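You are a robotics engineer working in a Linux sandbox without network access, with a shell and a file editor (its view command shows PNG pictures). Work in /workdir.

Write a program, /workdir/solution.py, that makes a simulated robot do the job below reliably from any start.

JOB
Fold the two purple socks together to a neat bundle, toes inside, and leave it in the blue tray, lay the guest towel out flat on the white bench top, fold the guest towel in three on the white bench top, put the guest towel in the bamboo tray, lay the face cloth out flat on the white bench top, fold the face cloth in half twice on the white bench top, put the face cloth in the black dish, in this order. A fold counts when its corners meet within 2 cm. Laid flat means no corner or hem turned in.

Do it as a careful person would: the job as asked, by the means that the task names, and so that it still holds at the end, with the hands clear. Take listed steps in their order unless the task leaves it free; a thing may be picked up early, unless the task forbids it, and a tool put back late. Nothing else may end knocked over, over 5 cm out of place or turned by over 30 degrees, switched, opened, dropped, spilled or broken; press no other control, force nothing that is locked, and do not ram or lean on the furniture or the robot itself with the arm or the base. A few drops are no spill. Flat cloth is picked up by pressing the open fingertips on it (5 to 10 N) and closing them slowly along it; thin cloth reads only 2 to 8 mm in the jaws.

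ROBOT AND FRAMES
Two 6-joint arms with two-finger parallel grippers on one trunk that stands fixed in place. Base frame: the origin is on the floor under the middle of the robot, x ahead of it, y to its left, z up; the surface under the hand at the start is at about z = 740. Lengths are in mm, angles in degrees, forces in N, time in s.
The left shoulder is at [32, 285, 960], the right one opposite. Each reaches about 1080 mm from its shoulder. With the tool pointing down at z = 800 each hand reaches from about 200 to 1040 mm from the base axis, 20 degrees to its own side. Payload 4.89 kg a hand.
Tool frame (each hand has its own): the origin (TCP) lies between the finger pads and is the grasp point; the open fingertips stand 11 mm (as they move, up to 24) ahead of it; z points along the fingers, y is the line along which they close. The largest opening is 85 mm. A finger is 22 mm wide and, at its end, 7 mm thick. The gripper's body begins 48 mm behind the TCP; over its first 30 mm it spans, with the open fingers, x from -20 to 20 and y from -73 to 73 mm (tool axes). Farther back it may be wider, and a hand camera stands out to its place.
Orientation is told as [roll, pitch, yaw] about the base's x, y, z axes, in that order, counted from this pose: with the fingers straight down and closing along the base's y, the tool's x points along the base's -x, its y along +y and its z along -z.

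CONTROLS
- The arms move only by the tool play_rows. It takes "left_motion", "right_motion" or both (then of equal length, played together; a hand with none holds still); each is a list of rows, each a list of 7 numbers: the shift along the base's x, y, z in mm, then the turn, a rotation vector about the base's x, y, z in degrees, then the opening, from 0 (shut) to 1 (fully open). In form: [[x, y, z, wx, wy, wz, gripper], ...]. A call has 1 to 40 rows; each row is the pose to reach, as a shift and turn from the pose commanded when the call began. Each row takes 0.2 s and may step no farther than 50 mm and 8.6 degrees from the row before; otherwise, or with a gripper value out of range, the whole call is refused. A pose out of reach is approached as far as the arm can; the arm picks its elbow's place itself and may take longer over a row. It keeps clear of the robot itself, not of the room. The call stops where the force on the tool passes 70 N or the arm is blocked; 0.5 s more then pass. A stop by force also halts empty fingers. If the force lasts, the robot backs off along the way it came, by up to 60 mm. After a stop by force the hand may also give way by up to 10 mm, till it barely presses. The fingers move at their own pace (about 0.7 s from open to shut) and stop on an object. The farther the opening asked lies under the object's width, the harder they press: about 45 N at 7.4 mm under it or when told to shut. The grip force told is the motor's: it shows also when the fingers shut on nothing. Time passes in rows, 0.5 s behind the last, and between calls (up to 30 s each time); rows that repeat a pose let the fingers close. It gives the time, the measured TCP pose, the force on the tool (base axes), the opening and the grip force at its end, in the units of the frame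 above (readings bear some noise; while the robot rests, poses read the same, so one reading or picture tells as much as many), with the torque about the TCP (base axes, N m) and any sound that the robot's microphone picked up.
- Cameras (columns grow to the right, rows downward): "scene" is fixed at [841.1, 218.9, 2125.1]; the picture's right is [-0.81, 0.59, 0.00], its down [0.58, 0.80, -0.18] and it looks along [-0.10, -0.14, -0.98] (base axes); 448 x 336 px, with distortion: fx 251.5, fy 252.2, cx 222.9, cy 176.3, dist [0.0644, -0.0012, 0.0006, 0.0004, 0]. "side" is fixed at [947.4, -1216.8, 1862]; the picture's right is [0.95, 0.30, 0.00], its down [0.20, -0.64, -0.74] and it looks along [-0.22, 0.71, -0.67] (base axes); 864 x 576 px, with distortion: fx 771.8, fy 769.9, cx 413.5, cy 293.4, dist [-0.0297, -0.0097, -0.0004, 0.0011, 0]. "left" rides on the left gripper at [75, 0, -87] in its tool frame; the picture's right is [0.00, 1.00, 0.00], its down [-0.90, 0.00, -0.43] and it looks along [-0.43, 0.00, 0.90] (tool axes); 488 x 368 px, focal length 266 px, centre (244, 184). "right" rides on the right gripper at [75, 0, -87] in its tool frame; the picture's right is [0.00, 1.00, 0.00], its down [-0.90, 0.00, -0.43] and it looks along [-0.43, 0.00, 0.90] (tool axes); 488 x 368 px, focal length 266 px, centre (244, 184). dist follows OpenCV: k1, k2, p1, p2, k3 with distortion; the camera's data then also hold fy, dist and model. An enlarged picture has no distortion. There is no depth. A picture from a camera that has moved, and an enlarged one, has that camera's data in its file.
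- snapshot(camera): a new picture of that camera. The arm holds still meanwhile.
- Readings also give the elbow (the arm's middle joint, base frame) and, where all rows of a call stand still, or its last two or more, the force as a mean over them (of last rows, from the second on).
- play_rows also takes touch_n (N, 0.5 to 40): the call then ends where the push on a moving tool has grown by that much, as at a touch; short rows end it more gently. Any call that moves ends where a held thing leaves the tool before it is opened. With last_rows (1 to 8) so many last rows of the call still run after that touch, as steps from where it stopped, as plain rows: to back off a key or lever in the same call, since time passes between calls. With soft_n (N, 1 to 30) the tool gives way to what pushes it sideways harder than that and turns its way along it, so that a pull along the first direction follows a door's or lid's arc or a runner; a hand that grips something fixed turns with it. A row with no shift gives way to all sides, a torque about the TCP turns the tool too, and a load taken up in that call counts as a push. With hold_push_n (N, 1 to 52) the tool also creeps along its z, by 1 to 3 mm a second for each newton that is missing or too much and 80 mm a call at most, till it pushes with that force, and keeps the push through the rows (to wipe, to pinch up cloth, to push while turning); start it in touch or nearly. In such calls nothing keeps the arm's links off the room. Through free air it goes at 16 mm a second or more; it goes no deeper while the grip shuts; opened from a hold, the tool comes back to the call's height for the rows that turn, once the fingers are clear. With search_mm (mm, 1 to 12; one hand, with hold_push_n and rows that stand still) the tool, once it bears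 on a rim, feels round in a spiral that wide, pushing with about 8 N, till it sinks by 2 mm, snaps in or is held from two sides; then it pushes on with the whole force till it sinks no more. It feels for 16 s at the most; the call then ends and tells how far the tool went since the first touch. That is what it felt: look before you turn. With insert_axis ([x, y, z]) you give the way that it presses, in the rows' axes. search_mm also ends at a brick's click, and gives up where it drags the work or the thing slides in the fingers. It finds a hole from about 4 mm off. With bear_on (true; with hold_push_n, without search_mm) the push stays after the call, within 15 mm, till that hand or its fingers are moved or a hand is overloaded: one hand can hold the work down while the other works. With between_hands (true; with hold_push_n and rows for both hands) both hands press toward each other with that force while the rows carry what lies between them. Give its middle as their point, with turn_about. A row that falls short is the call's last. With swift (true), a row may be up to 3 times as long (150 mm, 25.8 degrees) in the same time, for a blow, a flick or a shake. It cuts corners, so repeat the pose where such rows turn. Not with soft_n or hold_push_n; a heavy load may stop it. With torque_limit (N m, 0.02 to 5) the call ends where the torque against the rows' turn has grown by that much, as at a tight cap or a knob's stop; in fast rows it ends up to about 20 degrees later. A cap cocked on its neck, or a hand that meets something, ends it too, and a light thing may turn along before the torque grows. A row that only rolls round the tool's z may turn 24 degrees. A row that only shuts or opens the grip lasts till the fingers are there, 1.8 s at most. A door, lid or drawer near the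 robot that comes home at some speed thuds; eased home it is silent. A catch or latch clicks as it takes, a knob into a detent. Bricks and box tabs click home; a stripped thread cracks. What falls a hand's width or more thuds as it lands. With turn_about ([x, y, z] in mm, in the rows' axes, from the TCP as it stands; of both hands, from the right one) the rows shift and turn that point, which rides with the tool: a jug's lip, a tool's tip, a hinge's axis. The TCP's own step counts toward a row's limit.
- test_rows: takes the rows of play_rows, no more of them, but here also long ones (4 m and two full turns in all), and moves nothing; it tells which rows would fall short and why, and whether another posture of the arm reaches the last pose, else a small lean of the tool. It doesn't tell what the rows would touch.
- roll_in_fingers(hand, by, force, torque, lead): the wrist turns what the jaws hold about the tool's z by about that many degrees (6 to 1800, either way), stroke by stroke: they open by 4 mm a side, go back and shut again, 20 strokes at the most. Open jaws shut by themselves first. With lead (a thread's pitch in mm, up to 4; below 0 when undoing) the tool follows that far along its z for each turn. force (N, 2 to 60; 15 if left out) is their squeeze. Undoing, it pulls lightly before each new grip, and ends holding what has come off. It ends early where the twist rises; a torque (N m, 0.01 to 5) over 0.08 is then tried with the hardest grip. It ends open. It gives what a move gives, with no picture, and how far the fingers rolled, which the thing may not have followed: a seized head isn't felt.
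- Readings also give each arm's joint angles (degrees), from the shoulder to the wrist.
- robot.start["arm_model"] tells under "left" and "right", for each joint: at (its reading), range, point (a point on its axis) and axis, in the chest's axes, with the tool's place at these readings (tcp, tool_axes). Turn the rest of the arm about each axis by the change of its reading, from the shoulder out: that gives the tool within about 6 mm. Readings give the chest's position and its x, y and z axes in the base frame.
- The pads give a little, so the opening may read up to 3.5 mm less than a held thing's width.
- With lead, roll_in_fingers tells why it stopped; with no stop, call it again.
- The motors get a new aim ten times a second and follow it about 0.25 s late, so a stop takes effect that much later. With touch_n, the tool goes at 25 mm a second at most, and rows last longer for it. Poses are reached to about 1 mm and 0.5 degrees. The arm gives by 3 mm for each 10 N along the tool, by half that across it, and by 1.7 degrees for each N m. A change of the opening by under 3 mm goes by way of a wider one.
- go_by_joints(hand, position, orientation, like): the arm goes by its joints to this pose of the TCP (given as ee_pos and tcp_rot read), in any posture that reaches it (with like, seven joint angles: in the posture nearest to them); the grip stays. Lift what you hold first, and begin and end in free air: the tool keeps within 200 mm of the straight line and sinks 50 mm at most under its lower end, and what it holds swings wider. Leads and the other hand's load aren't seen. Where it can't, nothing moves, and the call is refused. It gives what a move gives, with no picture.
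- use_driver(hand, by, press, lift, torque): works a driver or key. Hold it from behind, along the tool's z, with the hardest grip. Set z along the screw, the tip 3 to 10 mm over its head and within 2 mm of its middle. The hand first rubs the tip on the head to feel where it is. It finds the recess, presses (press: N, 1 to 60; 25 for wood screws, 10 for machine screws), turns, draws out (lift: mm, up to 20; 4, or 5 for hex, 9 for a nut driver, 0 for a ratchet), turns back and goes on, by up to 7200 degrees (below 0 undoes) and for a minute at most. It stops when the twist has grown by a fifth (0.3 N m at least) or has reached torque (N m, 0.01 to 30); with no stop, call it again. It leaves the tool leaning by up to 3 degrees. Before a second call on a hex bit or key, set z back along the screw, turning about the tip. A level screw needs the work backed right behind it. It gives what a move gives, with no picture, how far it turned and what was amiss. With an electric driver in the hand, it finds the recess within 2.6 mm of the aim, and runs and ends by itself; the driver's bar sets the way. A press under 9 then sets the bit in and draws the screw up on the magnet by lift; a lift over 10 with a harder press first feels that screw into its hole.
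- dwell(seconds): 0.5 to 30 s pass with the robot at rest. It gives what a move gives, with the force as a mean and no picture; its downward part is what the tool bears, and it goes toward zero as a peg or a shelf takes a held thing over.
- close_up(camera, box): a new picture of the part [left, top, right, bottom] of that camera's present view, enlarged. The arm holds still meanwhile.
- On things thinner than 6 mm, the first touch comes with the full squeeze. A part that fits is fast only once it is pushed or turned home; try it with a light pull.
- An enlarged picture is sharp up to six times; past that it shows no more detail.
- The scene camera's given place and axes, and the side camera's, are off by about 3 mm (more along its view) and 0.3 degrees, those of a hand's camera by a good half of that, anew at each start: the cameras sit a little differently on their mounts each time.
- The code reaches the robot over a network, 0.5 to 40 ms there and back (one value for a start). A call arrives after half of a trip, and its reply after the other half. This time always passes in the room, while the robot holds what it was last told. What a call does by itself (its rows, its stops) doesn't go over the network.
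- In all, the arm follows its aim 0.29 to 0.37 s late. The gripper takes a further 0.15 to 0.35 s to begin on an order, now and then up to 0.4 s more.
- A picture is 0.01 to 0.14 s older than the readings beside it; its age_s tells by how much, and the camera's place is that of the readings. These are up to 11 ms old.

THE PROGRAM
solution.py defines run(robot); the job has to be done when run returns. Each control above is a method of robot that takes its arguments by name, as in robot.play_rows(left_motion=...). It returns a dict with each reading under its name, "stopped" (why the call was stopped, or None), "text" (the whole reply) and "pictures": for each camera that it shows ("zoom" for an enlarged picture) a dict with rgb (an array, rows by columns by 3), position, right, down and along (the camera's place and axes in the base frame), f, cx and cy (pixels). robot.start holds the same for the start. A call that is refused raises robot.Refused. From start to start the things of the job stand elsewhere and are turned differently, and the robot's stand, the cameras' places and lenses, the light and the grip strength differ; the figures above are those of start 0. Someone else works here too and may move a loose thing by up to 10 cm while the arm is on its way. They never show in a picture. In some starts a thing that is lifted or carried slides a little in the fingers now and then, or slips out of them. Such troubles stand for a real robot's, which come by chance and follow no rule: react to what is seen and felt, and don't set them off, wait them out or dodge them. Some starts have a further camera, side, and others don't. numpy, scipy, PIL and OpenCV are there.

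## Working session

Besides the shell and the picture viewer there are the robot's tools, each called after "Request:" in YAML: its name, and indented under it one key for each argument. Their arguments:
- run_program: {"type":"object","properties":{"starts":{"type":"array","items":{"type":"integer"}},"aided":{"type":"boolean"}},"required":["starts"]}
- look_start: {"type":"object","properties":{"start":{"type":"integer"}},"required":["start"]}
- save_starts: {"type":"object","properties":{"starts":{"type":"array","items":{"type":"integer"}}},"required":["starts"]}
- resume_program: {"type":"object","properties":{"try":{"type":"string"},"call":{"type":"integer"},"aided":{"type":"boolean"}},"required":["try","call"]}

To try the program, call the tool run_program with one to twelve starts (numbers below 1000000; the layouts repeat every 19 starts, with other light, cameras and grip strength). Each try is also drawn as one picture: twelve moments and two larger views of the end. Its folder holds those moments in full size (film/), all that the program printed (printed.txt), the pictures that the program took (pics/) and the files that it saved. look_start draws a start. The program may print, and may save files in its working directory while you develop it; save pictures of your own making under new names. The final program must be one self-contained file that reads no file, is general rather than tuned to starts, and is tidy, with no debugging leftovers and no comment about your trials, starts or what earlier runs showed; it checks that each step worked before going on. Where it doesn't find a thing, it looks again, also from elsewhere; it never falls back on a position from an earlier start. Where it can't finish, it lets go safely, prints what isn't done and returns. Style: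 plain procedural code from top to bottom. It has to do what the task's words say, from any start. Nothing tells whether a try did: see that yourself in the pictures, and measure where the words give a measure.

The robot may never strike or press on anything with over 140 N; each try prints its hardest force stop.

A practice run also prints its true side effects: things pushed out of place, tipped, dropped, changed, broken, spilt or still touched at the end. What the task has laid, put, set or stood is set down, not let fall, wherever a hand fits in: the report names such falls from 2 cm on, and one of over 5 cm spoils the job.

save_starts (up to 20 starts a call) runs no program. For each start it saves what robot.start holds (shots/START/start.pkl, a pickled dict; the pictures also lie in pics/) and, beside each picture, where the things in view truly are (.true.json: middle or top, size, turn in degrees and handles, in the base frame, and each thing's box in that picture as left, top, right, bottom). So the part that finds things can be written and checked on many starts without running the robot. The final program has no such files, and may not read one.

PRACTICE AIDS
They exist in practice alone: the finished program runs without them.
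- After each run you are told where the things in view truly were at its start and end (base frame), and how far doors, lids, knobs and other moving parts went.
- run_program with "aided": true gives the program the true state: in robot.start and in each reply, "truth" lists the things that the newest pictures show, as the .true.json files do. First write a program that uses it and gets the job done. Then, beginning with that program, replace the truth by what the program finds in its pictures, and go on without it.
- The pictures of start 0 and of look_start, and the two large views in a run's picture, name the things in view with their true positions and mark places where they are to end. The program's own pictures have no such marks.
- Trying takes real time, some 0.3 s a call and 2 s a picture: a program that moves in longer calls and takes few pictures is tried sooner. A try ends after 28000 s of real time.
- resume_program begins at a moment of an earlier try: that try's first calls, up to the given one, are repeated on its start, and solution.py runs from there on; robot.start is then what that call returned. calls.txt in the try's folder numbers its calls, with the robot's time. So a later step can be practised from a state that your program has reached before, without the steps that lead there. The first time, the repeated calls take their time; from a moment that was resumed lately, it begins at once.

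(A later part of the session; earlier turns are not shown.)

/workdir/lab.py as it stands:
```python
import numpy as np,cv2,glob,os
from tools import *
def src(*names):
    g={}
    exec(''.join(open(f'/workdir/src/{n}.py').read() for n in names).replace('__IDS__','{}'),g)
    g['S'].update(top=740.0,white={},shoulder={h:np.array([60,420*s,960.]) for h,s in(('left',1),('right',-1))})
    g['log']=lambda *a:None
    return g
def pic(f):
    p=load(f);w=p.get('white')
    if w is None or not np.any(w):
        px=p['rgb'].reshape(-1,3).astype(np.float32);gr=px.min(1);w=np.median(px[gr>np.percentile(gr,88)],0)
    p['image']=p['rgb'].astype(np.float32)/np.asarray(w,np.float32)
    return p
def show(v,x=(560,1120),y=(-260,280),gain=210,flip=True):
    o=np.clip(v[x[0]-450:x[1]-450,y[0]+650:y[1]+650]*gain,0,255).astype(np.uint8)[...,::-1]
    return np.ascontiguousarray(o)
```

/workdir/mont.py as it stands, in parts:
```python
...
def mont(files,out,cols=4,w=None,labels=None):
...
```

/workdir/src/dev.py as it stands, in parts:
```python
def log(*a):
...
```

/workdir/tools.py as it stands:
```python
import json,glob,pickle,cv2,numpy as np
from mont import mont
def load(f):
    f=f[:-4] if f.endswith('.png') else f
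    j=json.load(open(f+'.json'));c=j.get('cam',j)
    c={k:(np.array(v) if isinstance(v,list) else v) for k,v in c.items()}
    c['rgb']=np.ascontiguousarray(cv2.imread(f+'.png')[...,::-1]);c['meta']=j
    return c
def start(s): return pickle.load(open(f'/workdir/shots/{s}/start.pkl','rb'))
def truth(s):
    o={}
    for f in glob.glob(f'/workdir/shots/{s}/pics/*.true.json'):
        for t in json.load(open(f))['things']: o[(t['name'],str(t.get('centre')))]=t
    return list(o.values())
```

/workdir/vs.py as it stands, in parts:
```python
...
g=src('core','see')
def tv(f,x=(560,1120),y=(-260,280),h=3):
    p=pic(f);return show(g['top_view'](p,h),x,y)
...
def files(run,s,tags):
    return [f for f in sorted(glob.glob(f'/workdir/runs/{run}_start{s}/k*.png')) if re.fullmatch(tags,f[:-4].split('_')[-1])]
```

```bash
cd /workdir; cat src/folds.py src/main.py src/dev.py src/var.py; cat lg.sh vs.py mont.py d6.py; ls runs | tail -20
```

```text
# ---------------------------------------------------------------- folding and stowing

def fold_hem(ends, marks, under, pull=0):
    """Both hands take a hem next to its ends, the left one first, and lay these on the marks."""
    along, onto = unit(ends[1] - ends[0]), unit(marks[1] - marks[0])
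    sign = np.sign(perp(along) @ np.mean(marks - ends, 0))
    half = norm(ends[1] - ends[0]) / 2 - 20
    grips = {hand: edge_grip(ends.mean(0) - SIDE[hand] * half * along, sign * perp(along), -90 * SIDE[hand]) for hand in HANDS}
    targets = {hand: (marks.mean(0) - SIDE[hand] * (half - 1) * onto - sign * perp(along) * pull, sign * perp(onto)) for hand in HANDS}
    fold(grips, targets, under, pull)


def measure(kind, middle, size, level, tag):
    """Look at a folded cloth and make sure that no layer stands out from its due size; its mask."""
    mask = look_over(kind, middle, vec(size) / 2 + 35, level, tag)
    found = size_of(box_of(mask))
    log('BOX', tag, box_of(mask), found, found - size, 100 * mask.sum() / np.prod(found))  #D
    if S['lax']: return mask  #D
    check(np.all(np.abs(found - size) < 20) and mask.sum() > 0.85 * np.prod(found), 'the corners do not meet')
    return mask


def fold_in_three(corners):
    """Lay the near third on the middle one, then the far third on both; the stack's corners."""
    near, far = corners
    length, along = size_of(corners)[0], unit(np.mean(far - near, 0))
    pull = max(0, far[:, 0].max() - 950)
    fold_hem(near, near + (far - near) * (2 / 3 - 5 / length), 3, pull)
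    near, far = box_of(measure('towel', far.mean(0) - along * (pull + 140), (281, 282), 6, 'fold1'))
    fold_hem(far, near - along, 8)
    return box_of(measure('towel', near.mean(0) + along * 70, (141, 284), 10, 'fold2'))


def fold_in_four(corners):
    """Lay the far half on the near one, then the left half on the right one; the stack's corners."""
    near, far = corners
    along = unit(np.mean(far - near, 0))
    fold_hem(far, near - along * 2, 3)
    box = box_of(measure('cloth', near.mean(0) + along * 67, (135, 272), 6, 'fold1'))
    left, right = box[0] * (1 - S['share']) + box[1] * S['share']
    inward = unit(right - left)
    fold({'left': edge_grip(left, inward, 0, 2)}, {'left': (right + inward * S['over'], inward)}, 22, release=45, back=30)
    mask = measure('cloth', right - inward * 68, (139, 139), 12, 'fold2')
    photo('left', vec(box[0, 1] - 45, 740), vec(box[0, 1] + 45, 760), 'corner')  #D
    return box_of(mask)


def trail_towel(grip, tray, along):
    """The way on which the towel is lifted by its end, hung over the tray's near end and laid along it."""
    length = SIZES['towel'][0] + 8 - grip['bite']
    tip, yaw, lean = tip_of('left')[:2], nearest_yaw(along, 0), (0, 24)
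    goal = tray + along * (length - grip['bite']) / 2
    entry = goal - along * (length + 40)
    over = tip + grip['inward'] * 0.6 * length
    return [(tip + grip['inward'] * 0.35 * length, 0.75 * length, grip['yaw']), (over, length + 50, grip['yaw']),
            (entry + unit(over - entry) * 40, length + 50, yaw, lean), (entry, length + 45, yaw, lean), (entry, length + 22, yaw, lean),
            (goal - along * 0.25 * length, 0.25 * length + 14, yaw, lean), (goal, 24, yaw, lean)], [30, 30, 30, 10, 10, 24, 24]


def trail_cloth(grip, tray, along):
    """The way on which the face cloth is raised by its spine and drawn over the rim into the dish."""
    goal, yaw = tray + along * 60, nearest_yaw(along, 0)
    return [(tip_of('left')[:2], 25, grip['yaw']), (goal - along * 250, 70, yaw), (goal - along * 55, 70, yaw),
            (goal - along * 15, 36, yaw), (goal, 22, yaw)], 28


def stow(kind, box):
    """Take a folded stack by its left end and lay it in its tray."""
    name = TRAYS[kind]
    survey(['left'])
    left, right = box.mean(0)
    grip = edge_grip(left, unit(right - left), 0, *{'towel': (3, 46), 'cloth': (4, 40)}[kind])
    pinch({'left': grip})
    middle, along = S[name]['middle'], toward(S[name]['turn'] + 90)
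    way, step = (trail_towel if kind == 'towel' else trail_cloth)(grip, middle, along)
    carry({'left': [tip_at('left', *point) for point in way]}, step)
    log('in tray', tip_of('left'), force('left'))  #D
    let_go({'left': along * 5}, 55, 25)
    mask = measure(kind, middle, size_of(box), 15, 'tray')
    log('share', share_in(mask, name) * 100, share_in(mask, name, -6) * 100, box_of(mask).mean(1) - middle, S[name])  #D
    if S['lax']: return  #D
    check(share_in(mask, name) > 0.95, 'it is not in the ' + name)


# ---------------------------------------------------------------- the job

def do_socks(again):
    if again:
        gather_socks()
    stow_socks(*bundle_socks())


def do_towel(again):
    stow('towel', fold_in_three(lay_flat('towel')))


def do_cloth(again):
    stow('cloth', fold_in_four(lay_flat('cloth')))


def finish(step):
    """Repeat a step of the job till it has worked; else what stood in its way."""
    trouble = None
    for _ in range(12):
        try:
            if trouble or 'gap' not in S:
                survey()
            return step(trouble is not None)
        except (Retry, S['robot'].Refused) as error:
            trouble = str(error)
            log('RETRY', trouble)  #D
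            put_down()
        if not time_left():
            break
    return trouble


def run(robot):
    begin(robot)
    variant()  #D
    steps = [('the socks bundled in the blue tray', do_socks), ('the guest towel folded in the bamboo tray', do_towel),
             ('the face cloth folded in the black dish', do_cloth)]
    for done, (name, step) in enumerate(steps):
        trouble = finish(step)
        log('STEP', name, trouble)  #D
        if trouble:
            print('Not done:', ', '.join(name for name, _ in steps[done:]), '-', trouble)
            return
    play({hand: [rest_pose(hand)] for hand in HANDS})
    print('Done.')

def log(*a):
    def f(x):
        if isinstance(x, np.ndarray): return str(np.round(x, 1).tolist())
        if isinstance(x, (float, np.floating)): return f'{x:.1f}'
        if isinstance(x, (list, tuple)): return '[' + ', '.join(map(f, x)) + ']'
        if isinstance(x, dict): return '{' + ', '.join(f'{k}: {f(v)}' for k, v in x.items()) + '}'
        return str(x)
    with open('log.txt', 'a') as o:
        o.write(f"{S['reply']['time_s']:.0f}s/{time.time() - S['t0']:.0f}: " + ' '.join(map(f, a)) + '\n')

def true(name):
    t = S.get('truth', [])
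    return [x for x in t if x['name'] == name]

def keep_picture(tag, picture):
    import pickle
    S['n'] = S.get('n', 0) + 1
    name = f"k{S['n']:03d}_{tag}"
    cv2.imwrite(name + '.png', picture['rgb'][..., ::-1])
    import json
    json.dump({'cam': {k: np.asarray(v).tolist() for k, v in picture.items() if k != 'rgb'}, 'truth': S.get('truth'), 't': S['reply']['time_s'],
               'hands': {h: here(h).tolist() for h in HANDS}}, open(name + '.json', 'w'))
    return picture

def overview(tag, cam='side', lo=(560, -260, 740), hi=(1120, 260, 800)):
    if cam not in S:
        S[cam] = S['robot'].start.get('pictures', {}).get(cam) or S['robot'].snapshot(camera=cam)['pictures'][cam]
    c = S[cam]
    uv = project(c, [[x, y, z] for x in (lo[0], hi[0]) for y in (lo[1], hi[1]) for z in (lo[2], hi[2])])
    H, W = c['rgb'].shape[:2]
    return keep_picture(tag, S['robot'].close_up(camera=cam, box=[int(v) for v in (*np.maximum(uv.min(0), 0), *np.minimum(uv.max(0), [W, H]))])['pictures']['zoom'])

def near_view(tag, p, r=70, cam='side'):
    return overview(tag, cam, (p[0] - r, p[1] - r, 740), (p[0] + r, p[1] + r, 740 + r))


def variant():
    global TIME_LIMIT
    TIME_LIMIT = 800
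    r = np.random.default_rng(int(S['robot'].start['pictures']['left']['rgb'].astype(np.int64).sum()))
    v = {'flip': r.choice([0, 12]), 'sback': r.choice([0, 22]), 'wide': r.choice([60, 75]), 'share': 0.5, 'over': r.choice([6, 13]), 'lax': 1}
    S.update(v); log(v)
#!/bin/bash
# lg.sh run 'sed range' starts...
r=$1; rng=$2; shift; shift
for s in "$@"; do echo "== $s $(head -1 runs/${r}_start$s/log.txt | cut -c7-)"; tail -n +2 runs/${r}_start$s/log.txt | sed -n "$rng" | grep -vE "touch|tray \{|dish \{|basket \{|front |laid|apex|spread" | sed -E 's/s\/[0-9]+:/:/; s/PINCH (l|r)[a-z]+ f [-0-9.]+ w ([0-9.]+).*/\1\2/; s/, inward: \[[^]]*\]//g; s/, index: [0-9]+//g; s/(stretch \w+ [0-9.]+).*\] /\1 /; s/the cloth slipped or.*/SLIP/; s/the fingers shut on nothing/EMPTY/; s/([0-9]{2,})\.[0-9]\b/\1/g; s/\.0\b//g; s/, /,/g; s/(middle|turn|mirror|share|at|flaw|length): //g' | cut -c1-150 | tr '\n' '|' | cut -c1-${W:-1500}; echo; done
from lab import *
import sys,re
g=src('core','see')
def tv(f,x=(560,1120),y=(-260,280),h=3):
    p=pic(f);return show(g['top_view'](p,h),x,y)
def auto(f,kind,r=230):
    p=pic(f);v=g['top_view'](p,3);b=g['blobs'](g['colour_mask'](v,kind),1500)
    c=np.clip(np.argwhere(b[0]).mean(0) if b else [300,650],r,[800-r,1350-r]).astype(int)
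    return np.ascontiguousarray(np.clip(v[c[0]-r:c[0]+r,c[1]-r:c[1]+r]*215,0,255).astype(np.uint8)[...,::-1])
def files(run,s,tags):
    return [f for f in sorted(glob.glob(f'/workdir/runs/{run}_start{s}/k*.png')) if re.fullmatch(tags,f[:-4].split('_')[-1])]
import sys,cv2,numpy as np
def mont(files,out,cols=4,w=None,labels=None):
    ims=[cv2.imread(f) if isinstance(f,str) else f for f in files]
    if w is None: w=ims[0].shape[1]
    h=int(ims[0].shape[0]*w/ims[0].shape[1])
    o=[]
    for i,m in enumerate(ims):
        m=cv2.resize(m,(w,h),interpolation=cv2.INTER_AREA if m.shape[1]>w else cv2.INTER_CUBIC)
        t=labels[i] if labels else (files[i].split('/')[-1][:-4] if isinstance(files[i],str) else str(i))
        cv2.putText(m,t,(3,14),0,0.45,(0,0,0),3);cv2.putText(m,t,(3,14),0,0.45,(255,255,255),1)
        o.append(m)
    while len(o)%cols:o.append(np.zeros_like(o[0]))
    cv2.imwrite(out,np.vstack([np.hstack(o[i:i+cols]) for i in range(0,len(o),cols)]))
if __name__=='__main__':
    mont(sys.argv[4:],sys.argv[1],int(sys.argv[2]),int(sys.argv[3]))
from mock import *
import sys,inspect
def local(fn):
    f=[f for f in inspect.stack() if f.function==fn]
    return f[0].frame.f_locals if f else None
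def make(mode):
    n={}
    def count(k):n[k]=n.get(k,0)+1;return n[k]
    def scene(g,w):
        P=g['placed'];o=[(rect(780,-420,150,100),25,COL['towel']),(rect(880,-350,60,160),25,COL['cloth'])];SK=COL['sock']
        A={'middle':np.array([670,0.]),'turn':100,'mirror':1};B={'middle':np.array([900,-20.]),'turn':80,'mirror':1}
        if mode&1:A={'middle':np.array([700,0.]),'turn':-75,'mirror':1};B={'middle':np.array([900,-20.]),'turn':-105,'mirror':-1}
        if 'survey' in w:return o
        if 'gather_socks' in w:
            return o+([(rect(716,440,100,200),20,SK)] if count('g')<3 else [(rect(716,40,100,200),20,SK)])
        if 'pair_socks' in w:
            k=(count('s')+1)//2-(mode&2)//2
            if k==0:return o+[(P(g['SOCK'],A),2,SK),(rect(860,40,90,170,30),2,SK)]
            return o+([(P(g['SOCK'],A),2,SK),(P(g['SOCK'],B),2,SK)] if k==1 else [(P(g['SOCK'],B if mode&1 else A),2,SK)])
        if 'fold_socks_at' in w:
            f=local('fold_socks_at');b=local('bundle_socks');pr=b['pair']
            return o+[(P([(-80,20),(-30,-19),(22,-19),(159,-80),(193,-10),(30,72),(-40,73)] if f['under']<20 else [(-70,20),(-30,-30),(50,-30),(60,50),(-40,73)],pr),5,SK)]
        if 'stow_socks' in w:
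            if mode&2 and count('t')==1:return o+[(rect(716,440,120,120),20,SK)]
            if mode&2 and n['t']==2:return o+[(rect(716,440,120,260),20,SK)]
            return o+[(rect(716,530,120,120),20,SK)]
        t=g['tip_of']
        if 'lay_flat' in w and 'search' not in w:
            f=local('lay_flat');kind=f['kind'];W,L=g['SIZES'][kind];c=COL[kind]
            if 'draw_out' in w:
                d=local('draw_out');h=d['hand'];p=t(h)[:2];u=np.array([-.58,-.81*g['SIDE'][h]]);v=np.array([-u[1],u[0]]);d=(180 if d['short'] else np.hypot(W,L)-(t(h)[2]-740)+20)
                return o+[(np.array([p,p+u*(d-80)+v*80,p+u*d,p+u*(d-80)-v*80]),3,c)]
            if 'take_neighbour' in w:
                h=[h for h in('left','right') if g['holds'](h)][0];p=t(h)[:2];s=g['SIDE'][h]
                return o+[(np.array([p,p+[-150,-s*140],p+[0,-s*300]]),3,c)]
            if local('look') and 'see' not in w:count(kind)
            a=n[kind]-(mode&2)//2*(kind=='towel')
            x0=612 if kind=='towel' else 640
            if a==0:return o+[(rect(800,60,150,100),5,COL['cloth'])]
            if a==1:return o
            if a==2 and mode&2:return o+[(rect(800,60,150,100,20),5,c)]
            if a==2 or a==3 and mode&2:return o+[(rect(x0+L/2+20,50,L,W,-14),2,c)]
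            if a==3 or a==4 and mode&2:
                r=rect(x0+L/2,10,L,W);return o+[(np.vstack([r[0],r[1]-[60,0],r[1]+[0,60],r[2:]]),2,c)]
            return o+[(rect(x0+L/2,10,L,W),2,c)]
        if 'measure' in w:
            f=local('measure');k=f['kind']
            return o+[({('towel','fold1'):rect(810,10,280,280),('towel','fold2'):rect(740,10,140,280),('cloth','fold1'):rect(708,10,135,270),('cloth','fold2'):rect(708,-57,135,135),
                ('towel','tray'):rect(940,435,140,280),('cloth','tray'):rect(708,313,135,135)}[k,f['tag']],8,COL[k])]
        return o
    return scene
for m in map(int,sys.argv[2:]):
    print('mode',m);dry(m,make(m));t=open('/tmp/dry/log.txt').read();print(t[:int(sys.argv[1])]+''.join(l[:200]+'\n' for l in t.split('\n') if any(k in l for k in('RETRY','FLAT','STEP','BOX','DRAG','HEM','share'))))
007_start5
007_start6
007_start7
007_start8
007_start9
008_start5
009_start7
010_start9
011_start100
011_start101
011_start102
011_start103
011_start106
011_start108
011_start111
011_start95
011_start96
011_start97
011_start98
011_start99
```

```bash
cd /workdir; ls runs/011_start97 runs/011_start97/film | head -80; cat > /tmp/m1.py <<'E'
from vs import *; from mont import mont
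ims=[];lab=[]
for s in (97,99,102,106,108):
    for f in files('011',s,'fold1|fold2|corner|tray'):
        ims.append(f);lab.append(f'{s} '+f.split('/')[-1][:-4])
print(len(ims),lab)
mont(ims,'v/a.png',8,244,lab)
E
PYTHONPATH=. python /tmp/m1.py
```

```text
runs/011_start97:
calls.txt
film
film.png
k001_survey.json
k001_survey.png
k002_survey.json
k002_survey.png
k003_wide.json
k003_wide.png
k004_socks.json
k004_socks.png
k005_wide.json
k005_wide.png
k006_socks.json
k006_socks.png
k007_wide.json
k007_wide.png
k008_sfold.json
k008_sfold.png
k009_wide.json
k009_wide.png
k010_sfold.json
k010_sfold.png
k011_survey.json
k011_survey.png
k012_tray.json
k012_tray.png
k013_wide.json
k013_wide.png
k014_search.json
k014_search.png
k015_tip.json
k015_tip.png
k016_survey.json
k016_survey.png
k017_survey.json
k017_survey.png
k018_wide.json
k018_wide.png
k019_look.json
k019_look.png
k020_tip.json
k020_tip.png
k021_apex.json
k021_apex.png
k022_survey.json
k022_survey.png
k023_survey.json
k023_survey.png
k024_wide.json
k024_wide.png
k025_look.json
k025_look.png
k026_tip.json
k026_tip.png
k027_tip.json
k027_tip.png
k028_apex.json
k028_apex.png
k029_wide.json
k029_wide.png
k030_look.json
k030_look.png
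k031_wide.json
k031_wide.png
k032_look.json
k032_look.png
k033_fold1.json
k033_fold1.png
k034_fold2.json
k034_fold2.png
k035_survey.json
k035_survey.png
k036_tray.json
k036_tray.png
k037_wide.json
k037_wide.png
k038_search.json
k038_search.pngTraceback (most recent call last):
  File "/tmp/m1.py", line 1, in <module>
    from vs import *; from mont import mont
    ^^^^^^^^^^^^^^^^
  File "/workdir/vs.py", line 1, in <module>
    from lab import *
  File "/workdir/lab.py", line 1, in <module>
    import numpy as np,cv2,glob,os
ModuleNotFoundError: No module named 'cv2'
```

View /workdir/v/a.png

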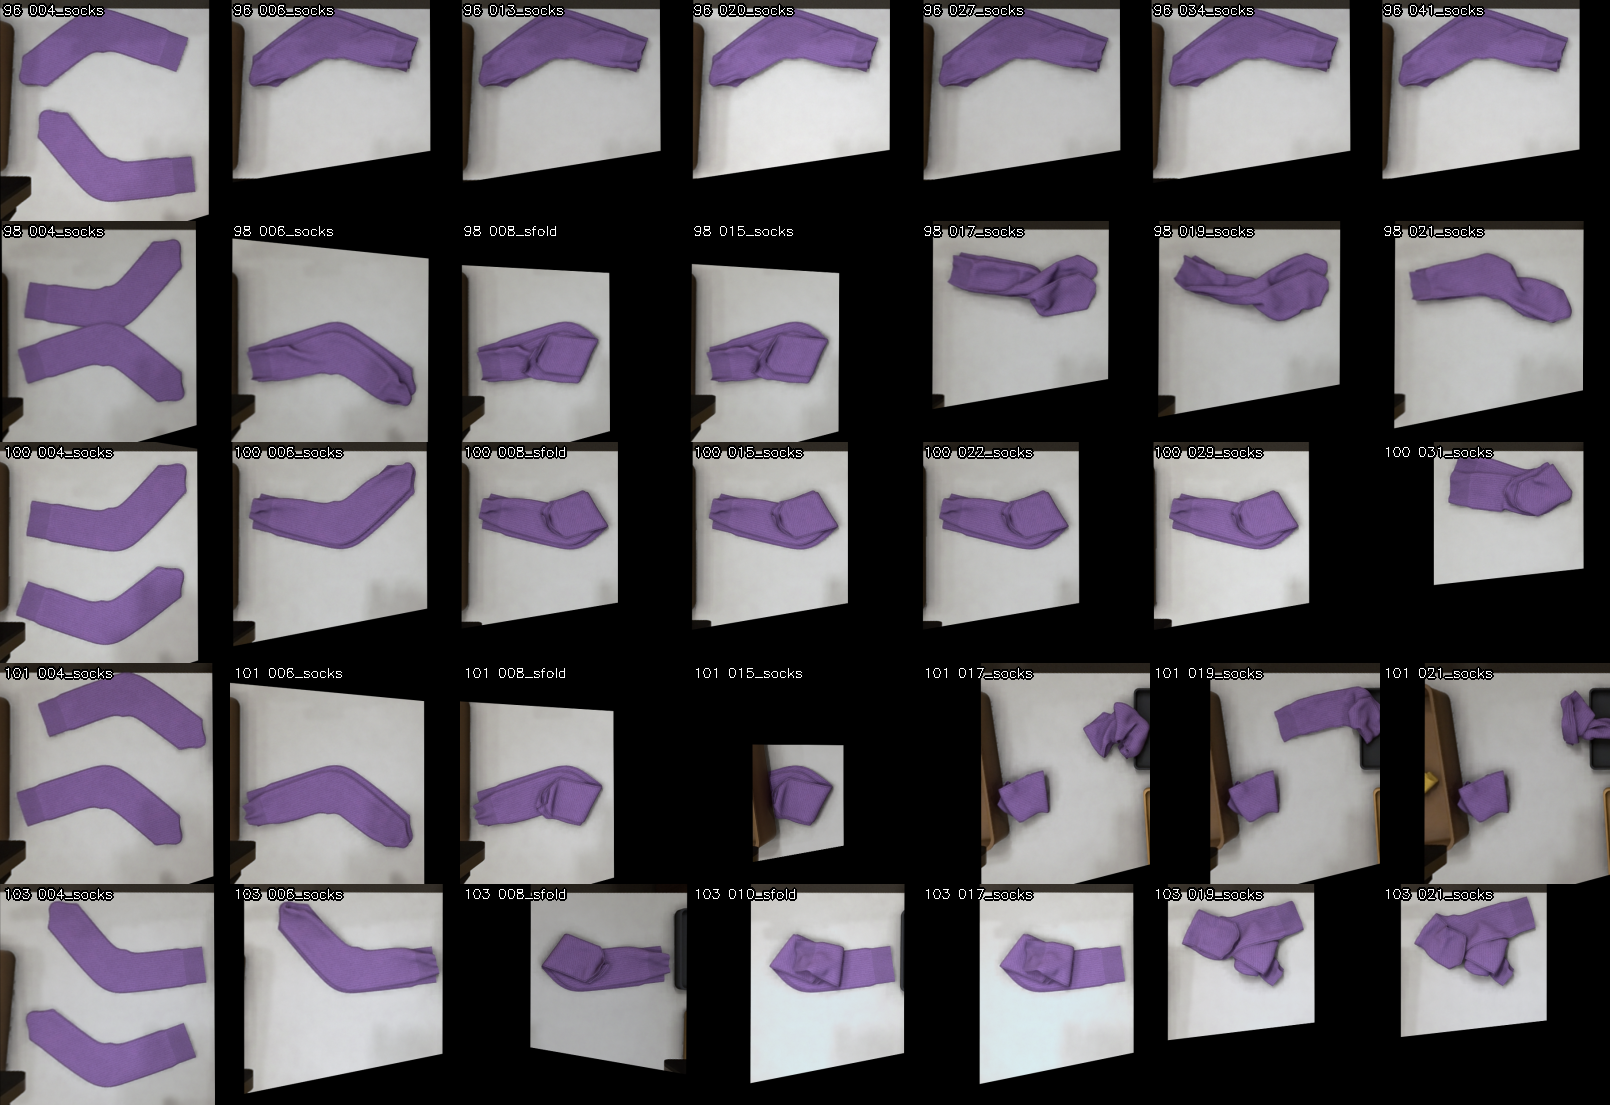

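```bash
cd /workdir; echo $PYTHONPATH; cp /tmp/m1.py m1.py; python m1.py
```

```text
40 ['97 k012_tray', '97 k033_fold1', '97 k034_fold2', '97 k036_tray', '97 k046_fold1', '97 k047_fold2', '97 k048_corner', '97 k050_tray', '99 k012_tray', '99 k020_fold1', '99 k021_fold2', '99 k023_tray', '99 k041_fold1', '99 k042_fold2', '99 k043_corner', '99 k045_tray', '102 k012_tray', '102 k024_fold1', '102 k025_fold2', '102 k027_tray', '102 k039_fold1', '102 k040_fold2', '102 k041_corner', '102 k043_tray', '106 k012_tray', '106 k031_fold1', '106 k032_fold2', '106 k034_tray', '106 k048_fold1', '106 k049_fold2', '106 k050_corner', '106 k052_tray', '108 k012_tray', '108 k024_fold1', '108 k025_fold2', '108 k027_tray', '108 k039_fold1', '108 k040_fold2', '108 k041_corner', '108 k043_tray']
```

View /workdir/v/a.png

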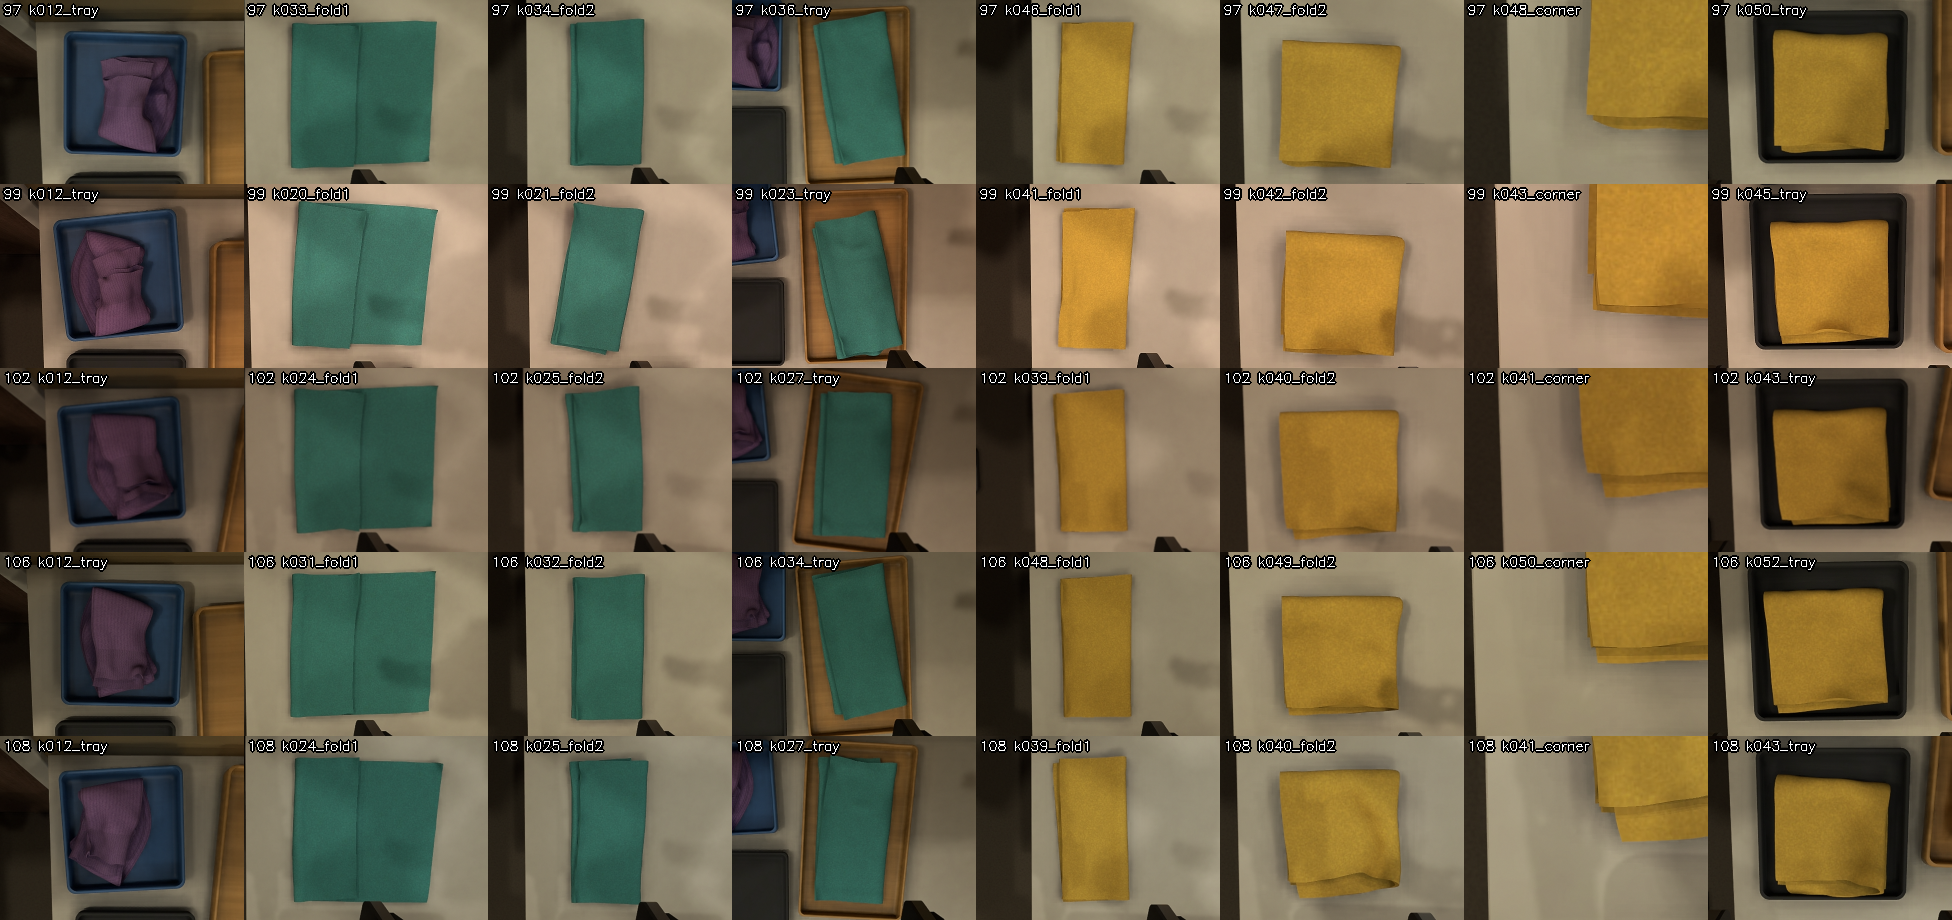

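```bash
cd /workdir; cat lab.py; cat > m1.py <<'E'
from vs import *; from mont import mont
ims=[];lab=[]
def crop(f,kind,r,h,k=3):
    p=pic(f);v=g['top_view'](p,h);b=g['blobs'](g['colour_mask'](v,kind),1500)
    c=np.argwhere(b[0]).mean(0).astype(int)
    v=np.clip(v[c[0]-r:c[0]+r,c[1]-r:c[1]+r]*255,0,255).astype(np.uint8)[...,::-1]
    v=cv2.resize(v,None,fx=k,fy=k,interpolation=cv2.INTER_CUBIC)
    cv2.line(v,(10,30),(10+20*k,30),(0,0,255),2)
    return v
for s in (97,99,102,106,108):
    fs=files('011',s,'fold2|tray')
    head=open(f'runs/011_start{s}/log.txt').readline()
    ims.append(crop(fs[-2],'cloth',95,10,2));lab.append(f'{s} '+head[head.index('over'):][:8])
for s in (97,99,102,106,108):
    fs=files('011',s,'fold2|tray')
    ims.append(crop(fs[-1],'cloth',95,15,2));lab.append(f'{s} ')
mont(ims,'v/a.png',5,380,lab)
E
python m1.py; for s in 97 99 102 106 108; do grep -E "BOX fold" runs/011_start$s/log.txt | tail -2 | cut -c1-200; done
```

```text
import numpy as np,cv2,glob,os
from tools import *
def src(*names):
    g={}
    exec(''.join(open(f'/workdir/src/{n}.py').read() for n in names).replace('__IDS__','{}'),g)
    g['S'].update(top=740.0,white={},shoulder={h:np.array([60,420*s,960.]) for h,s in(('left',1),('right',-1))})
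    g['log']=lambda *a:None
    return g
def pic(f):
    p=load(f);w=p.get('white')
    if w is None or not np.any(w):
        px=p['rgb'].reshape(-1,3).astype(np.float32);gr=px.min(1);w=np.median(px[gr>np.percentile(gr,88)],0)
    p['image']=p['rgb'].astype(np.float32)/np.asarray(w,np.float32)
    return p
def show(v,x=(560,1120),y=(-260,280),gain=210,flip=True):
    o=np.clip(v[x[0]-450:x[1]-450,y[0]+650:y[1]+650]*gain,0,255).astype(np.uint8)[...,::-1]
    return np.ascontiguousarray(o)
556s/2297: BOX fold1 [[[633.6, 131.0], [625.2, -142.3]], [[769.2, 126.8], [760.8, -146.5]]] [135.6, 273.4] [0.6, 1.4] 97.8
572s/2333: BOX fold2 [[[627.4, -12.5], [621.0, -160.0]], [[764.4, -18.5], [758.0, -166.0]]] [137.2, 147.6] [-1.8, 8.6] 97.2
506s/2055: BOX fold1 [[[638.2, 129.3], [629.2, -141.8]], [[773.8, 124.8], [764.7, -146.3]]] [135.6, 271.3] [0.6, -0.7] 97.6
523s/2099: BOX fold2 [[[634.2, -17.2], [625.8, -160.3]], [[772.9, -25.3], [764.6, -168.4]]] [139.0, 143.3] [-0.0, 4.3] 97.2
517s/2353: BOX fold1 [[[618.4, 150.4], [631.4, -121.9]], [[752.6, 156.8], [765.5, -115.5]]] [134.3, 272.6] [-0.7, 0.6] 98.2
533s/2393: BOX fold2 [[[622.0, 8.6], [626.4, -141.5]], [[760.5, 12.7], [765.0, -137.4]]] [138.6, 150.2] [-0.4, 11.2] 95.4
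637s/2552: BOX fold1 [[[634.3, 130.0], [643.4, -142.3]], [[768.8, 134.5], [777.9, -137.8]]] [134.7, 272.4] [-0.3, 0.4] 98.3
654s/2625: BOX fold2 [[[639.8, -12.1], [640.9, -151.2]], [[778.9, -10.9], [780.0, -150.1]]] [139.1, 139.2] [0.1, 0.2] 95.8
500s/2150: BOX fold1 [[[619.3, 137.9], [637.1, -139.4]], [[756.9, 146.7], [774.8, -130.5]]] [137.9, 277.8] [2.9, 5.8] 96.5
516s/2192: BOX fold2 [[[630.5, 0.6], [638.6, -147.7]], [[768.0, 8.1], [776.1, -140.2]]] [137.7, 148.5] [-1.3, 9.5] 94.4
```

View /workdir/v/a.png

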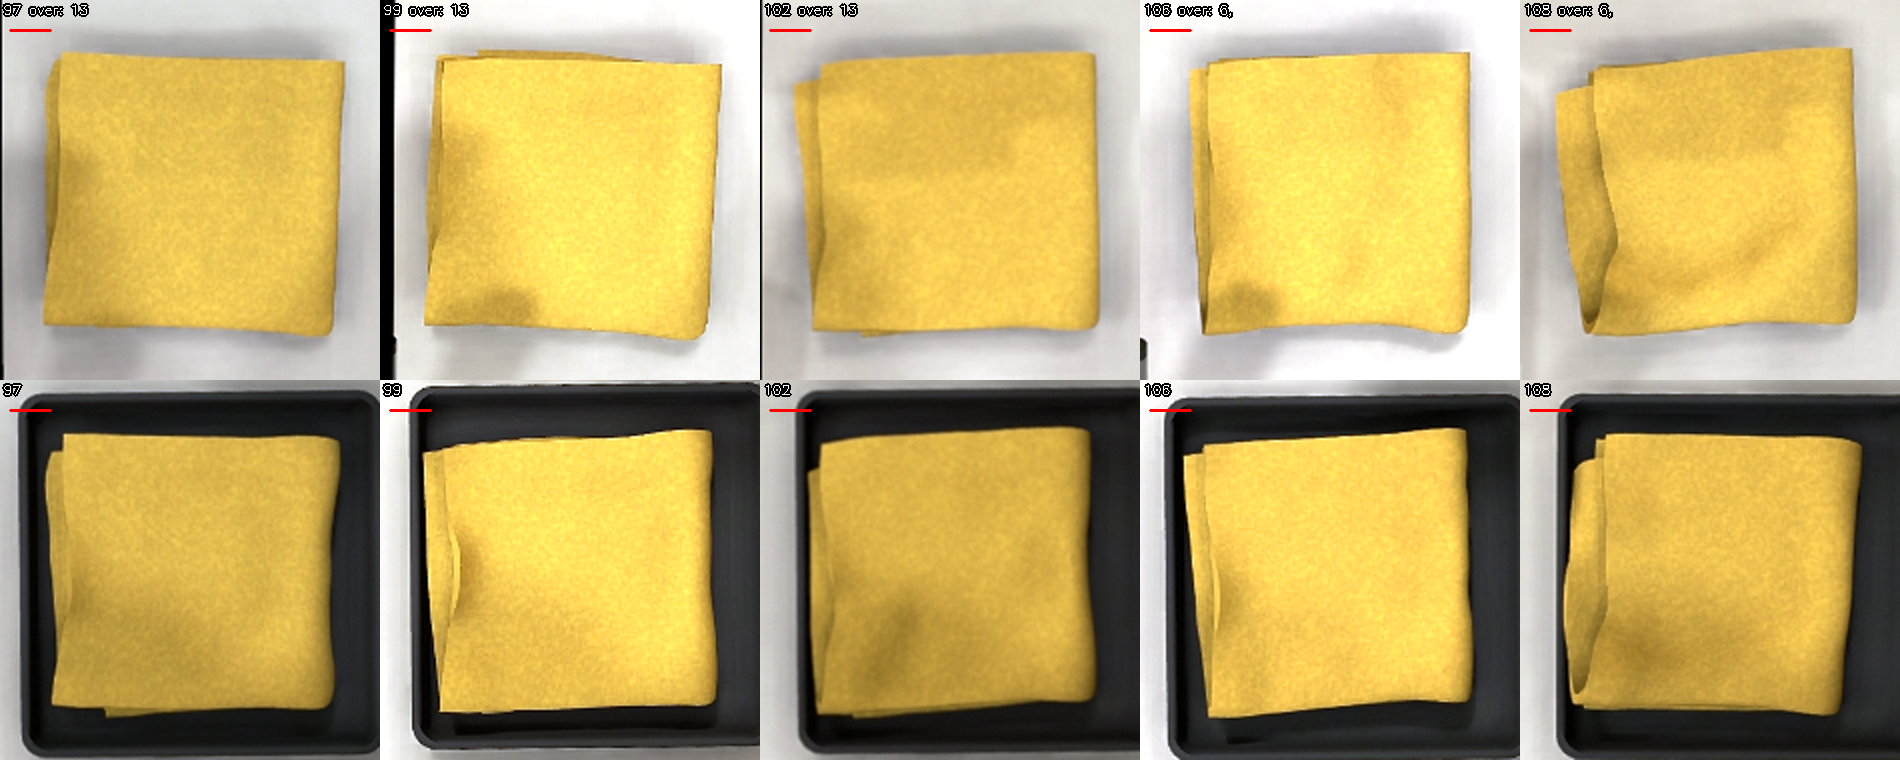

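```bash
cd /workdir; W=2600 ./lg.sh 011 '/STEP the guest/,$p' 95 111 99 106; cat > m1.py <<'E'
from vs import *; from mont import mont
import json
ims=[];lab=[]
for s in (95,111):
    t0=[float(l.split('s/')[0]) for l in open(f'runs/011_start{s}/log.txt') if 'STEP the guest' in l][0]
    for f in files('011',s,'tip|apex|look'):
        t=json.load(open(f[:-4]+'.json'))['t']
        if t>t0: ims.append(tv(f,(560,1040),(-250,270)));lab.append(f'{s} {t:.0f} '+f.split('_')[-1][:-4])
print(len(ims))
mont(ims,'v/a.png',9,215,lab)
E
python m1.py
```

```text
== 95 {flip: 0, sback: 0, wide: 60, share: 0.5, over: 6, lax: 1}
605: STEP the guest towel folded in the bamboo tray None|621: r7.9|632: length 312 {[689,-55],0.2,312}|639: l3.9|655: length 320 {[681,89],0.4,306}|661: r4.6|676: length 335 {[778,48],0.7,335}|684: l6.8|704: l2.6|709: stretch True 222 2.6 4.5|720: corner {[895,120],0.4}|729: l5.1|740: length 391 {[717,-70],0.2,391}|746: r5.5|766: r4.5|770: stretch True 234 2.7 4.5|780: corner {[707,-146],0}|791: r2.9|803: length 372 {[642,-15],0.7,372}|810: l6.9|828: l3.9|834: stretch True 255 3.9 0|834: RETRY the cloth slipped|844: STEP the face cloth folded in the black dish the cloth slipped|

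== 111 {flip: 0, sback: 22, wide: 75, share: 0.5, over: 13, lax: 1}
354: STEP the guest towel folded in the bamboo tray None|378: r5.2|389: length 268 {[807,-23],0.3,268}|396: l3.8|410: length 364 {[778,-84],0.5,364}|415: r6.7|436: r3.4|440: stretch True 213 3.8 3.4|451: DRAG right {[893,-124],0.5} [860,-157]|461: r5.6|468: corner {[620,-52],0.3}|476: r3.3|487: length 318 {[669,-105],0.4,309}|493: l4|507: length 278 {[871,-19],1,278}|514: r6.1|527: length 332 {[767,28],1.3,332}|533: l4.4|552: l2.8|559: stretch True 255 2.5 5.5|569: corner {[825,-126],1.2}|577: r5.2|588: length 386 {[805,100],1.7,386}|594: l6.5|615: l6.8|619: stretch True 177 6 3.6|629: corner {[702,184],1}|638: l3.4|648: length 367 {[762,-79],0.7,367}|654: r7.9|674: r4.2|679: stretch False 269 3.4 3.7|690: corner {[710,14],1.5}|697: l3.8|708: length 394 {[767,-111],0.1,394}|715: r3.7|736: r6|740: stretch True 211 3.4 4.2|750: DRAG right {[630,-124],0} [630,-157]|759: r2.6|767: corner {[626,-165],0.3}|776: r2.8|789: length 355 {[701,11],0.6,355}|796: l4.1|814: l4|818: stretch True 212 4 2.8|826: RETRY it does not lie flat|832: STEP the face cloth folded in the black dish it does not lie flat|

== 99 {flip: 12, sback: 22, wide: 60, share: 0.5, over: 13, lax: 1}
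270: STEP the guest towel folded in the bamboo tray None|289: r8.8|300: length 231 {[894,-45],1,226}|308: l4.3|323: length 362 {[732,-52],0.3,362}|330: r7.3|348: r7.3|352: stretch True 218 3.3 6.3|363: corner {[920,-152],0.7}|372: r3.1|383: length 357 {[781,61],0.4,357}|390: l7.1|412: l2.5|417: stretch True 230 2.5 3|427: quad [[[635,39],[764,-197]],[[886,134],[940,-114]]] [269,195,254,268] 87 9.8 1.9|427: HEM [{[635,39],0.2},{[764,-197],0.5}]|440: l4|440: r0|443: RETRY EMPTY|459: quad [[[636,37],[759,-196]],[[881,140],[993,-89]]] [264,257,255,265] 93 7.3 0.7|459: HEM [{[636,37],0.5},{[759,-196],0.3}]|470: l4.8|470: r3.8|476: stretch True 230 4.3 2.7|486: quad [[[635,122],[636,-145]],[[904,124],[903,-139]]] [267,266,263,269] 98 1.7 1.3|486: FLAT|496: l2.7|496: r3.5|506: BOX fold1 [[[638,129],[629,-141]],[[773,124],[764,-146]]] [135,271] [0.6,-0.7] 97|514: l6.5|523: BOX fold2 [[[634,-17],[625,-160]],[[772,-25],[764,-168]]] [139,143] [-0,4.3] 97|535: l10|539: in tray [709,372,760] [-1.2,-0.7,7.4]|544: BOX tray [[[637,381],[642,236]],[[776,386],[782,241]]] [139,145] [0.7,2.1] 96|544: share 100 100 [[-69,-4],[70,1.3]] {[709,313],0.8,1,1}|544: STEP the face cloth folded in the black dish None|

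== 106 {flip: 12, sback: 0, wide: 75, share: 0.5, over: 6, lax: 1}
426: STEP the guest towel folded in the bamboo tray None|445: r8.1|455: length 288 {[820,9.7],0.2,288}|463: l4.1|478: length 313 {[696,73],1.6,304}|483: r4.3|498: length 311 {[759,5.8],0.3,311}|506: l3.6|521: length 371 {[738,-61],0.9,371}|528: r4.9|547: r3.9|552: stretch True 219 3.6 3.9|562: HEM [{[699,138],0},{[636,-123],0.1}]|574: l6.2|574: r2.7|580: stretch True 233 5.9 2.7|590: HEM [{[631,130],0},{[638,-139],0.2}]|602: l3.8|602: r4.3|608: stretch True 230 3.8 4|617: quad [[[634,129],[641,-138]],[[900,134],[909,-132]]] [268,268,267,266] 99 1.6 0.4|617: FLAT|627: l6.3|627: r4.9|637: BOX fold1 [[[634,130],[643,-142]],[[768,134],[777,-137]]] [134,272] [-0.3,0.4] 98|645: l8.8|654: BOX fold2 [[[639,-12],[640,-151]],[[778,-10],[780,-150]]] [139,139] [0.1,0.2] 95|665: l10|669: in tray [706,375,760] [-0.3,-0.9,1.6]|674: BOX tray [[[630,379],[640,235]],[[770,388],[779,244]]] [139,144] [0.6,5.2] 96|674: share 100 100 [[-74,-6.6],[64,2.6]] {[710,314],0.8,1,1}|674: STEP the face cloth folded in the black dish None|

32
```

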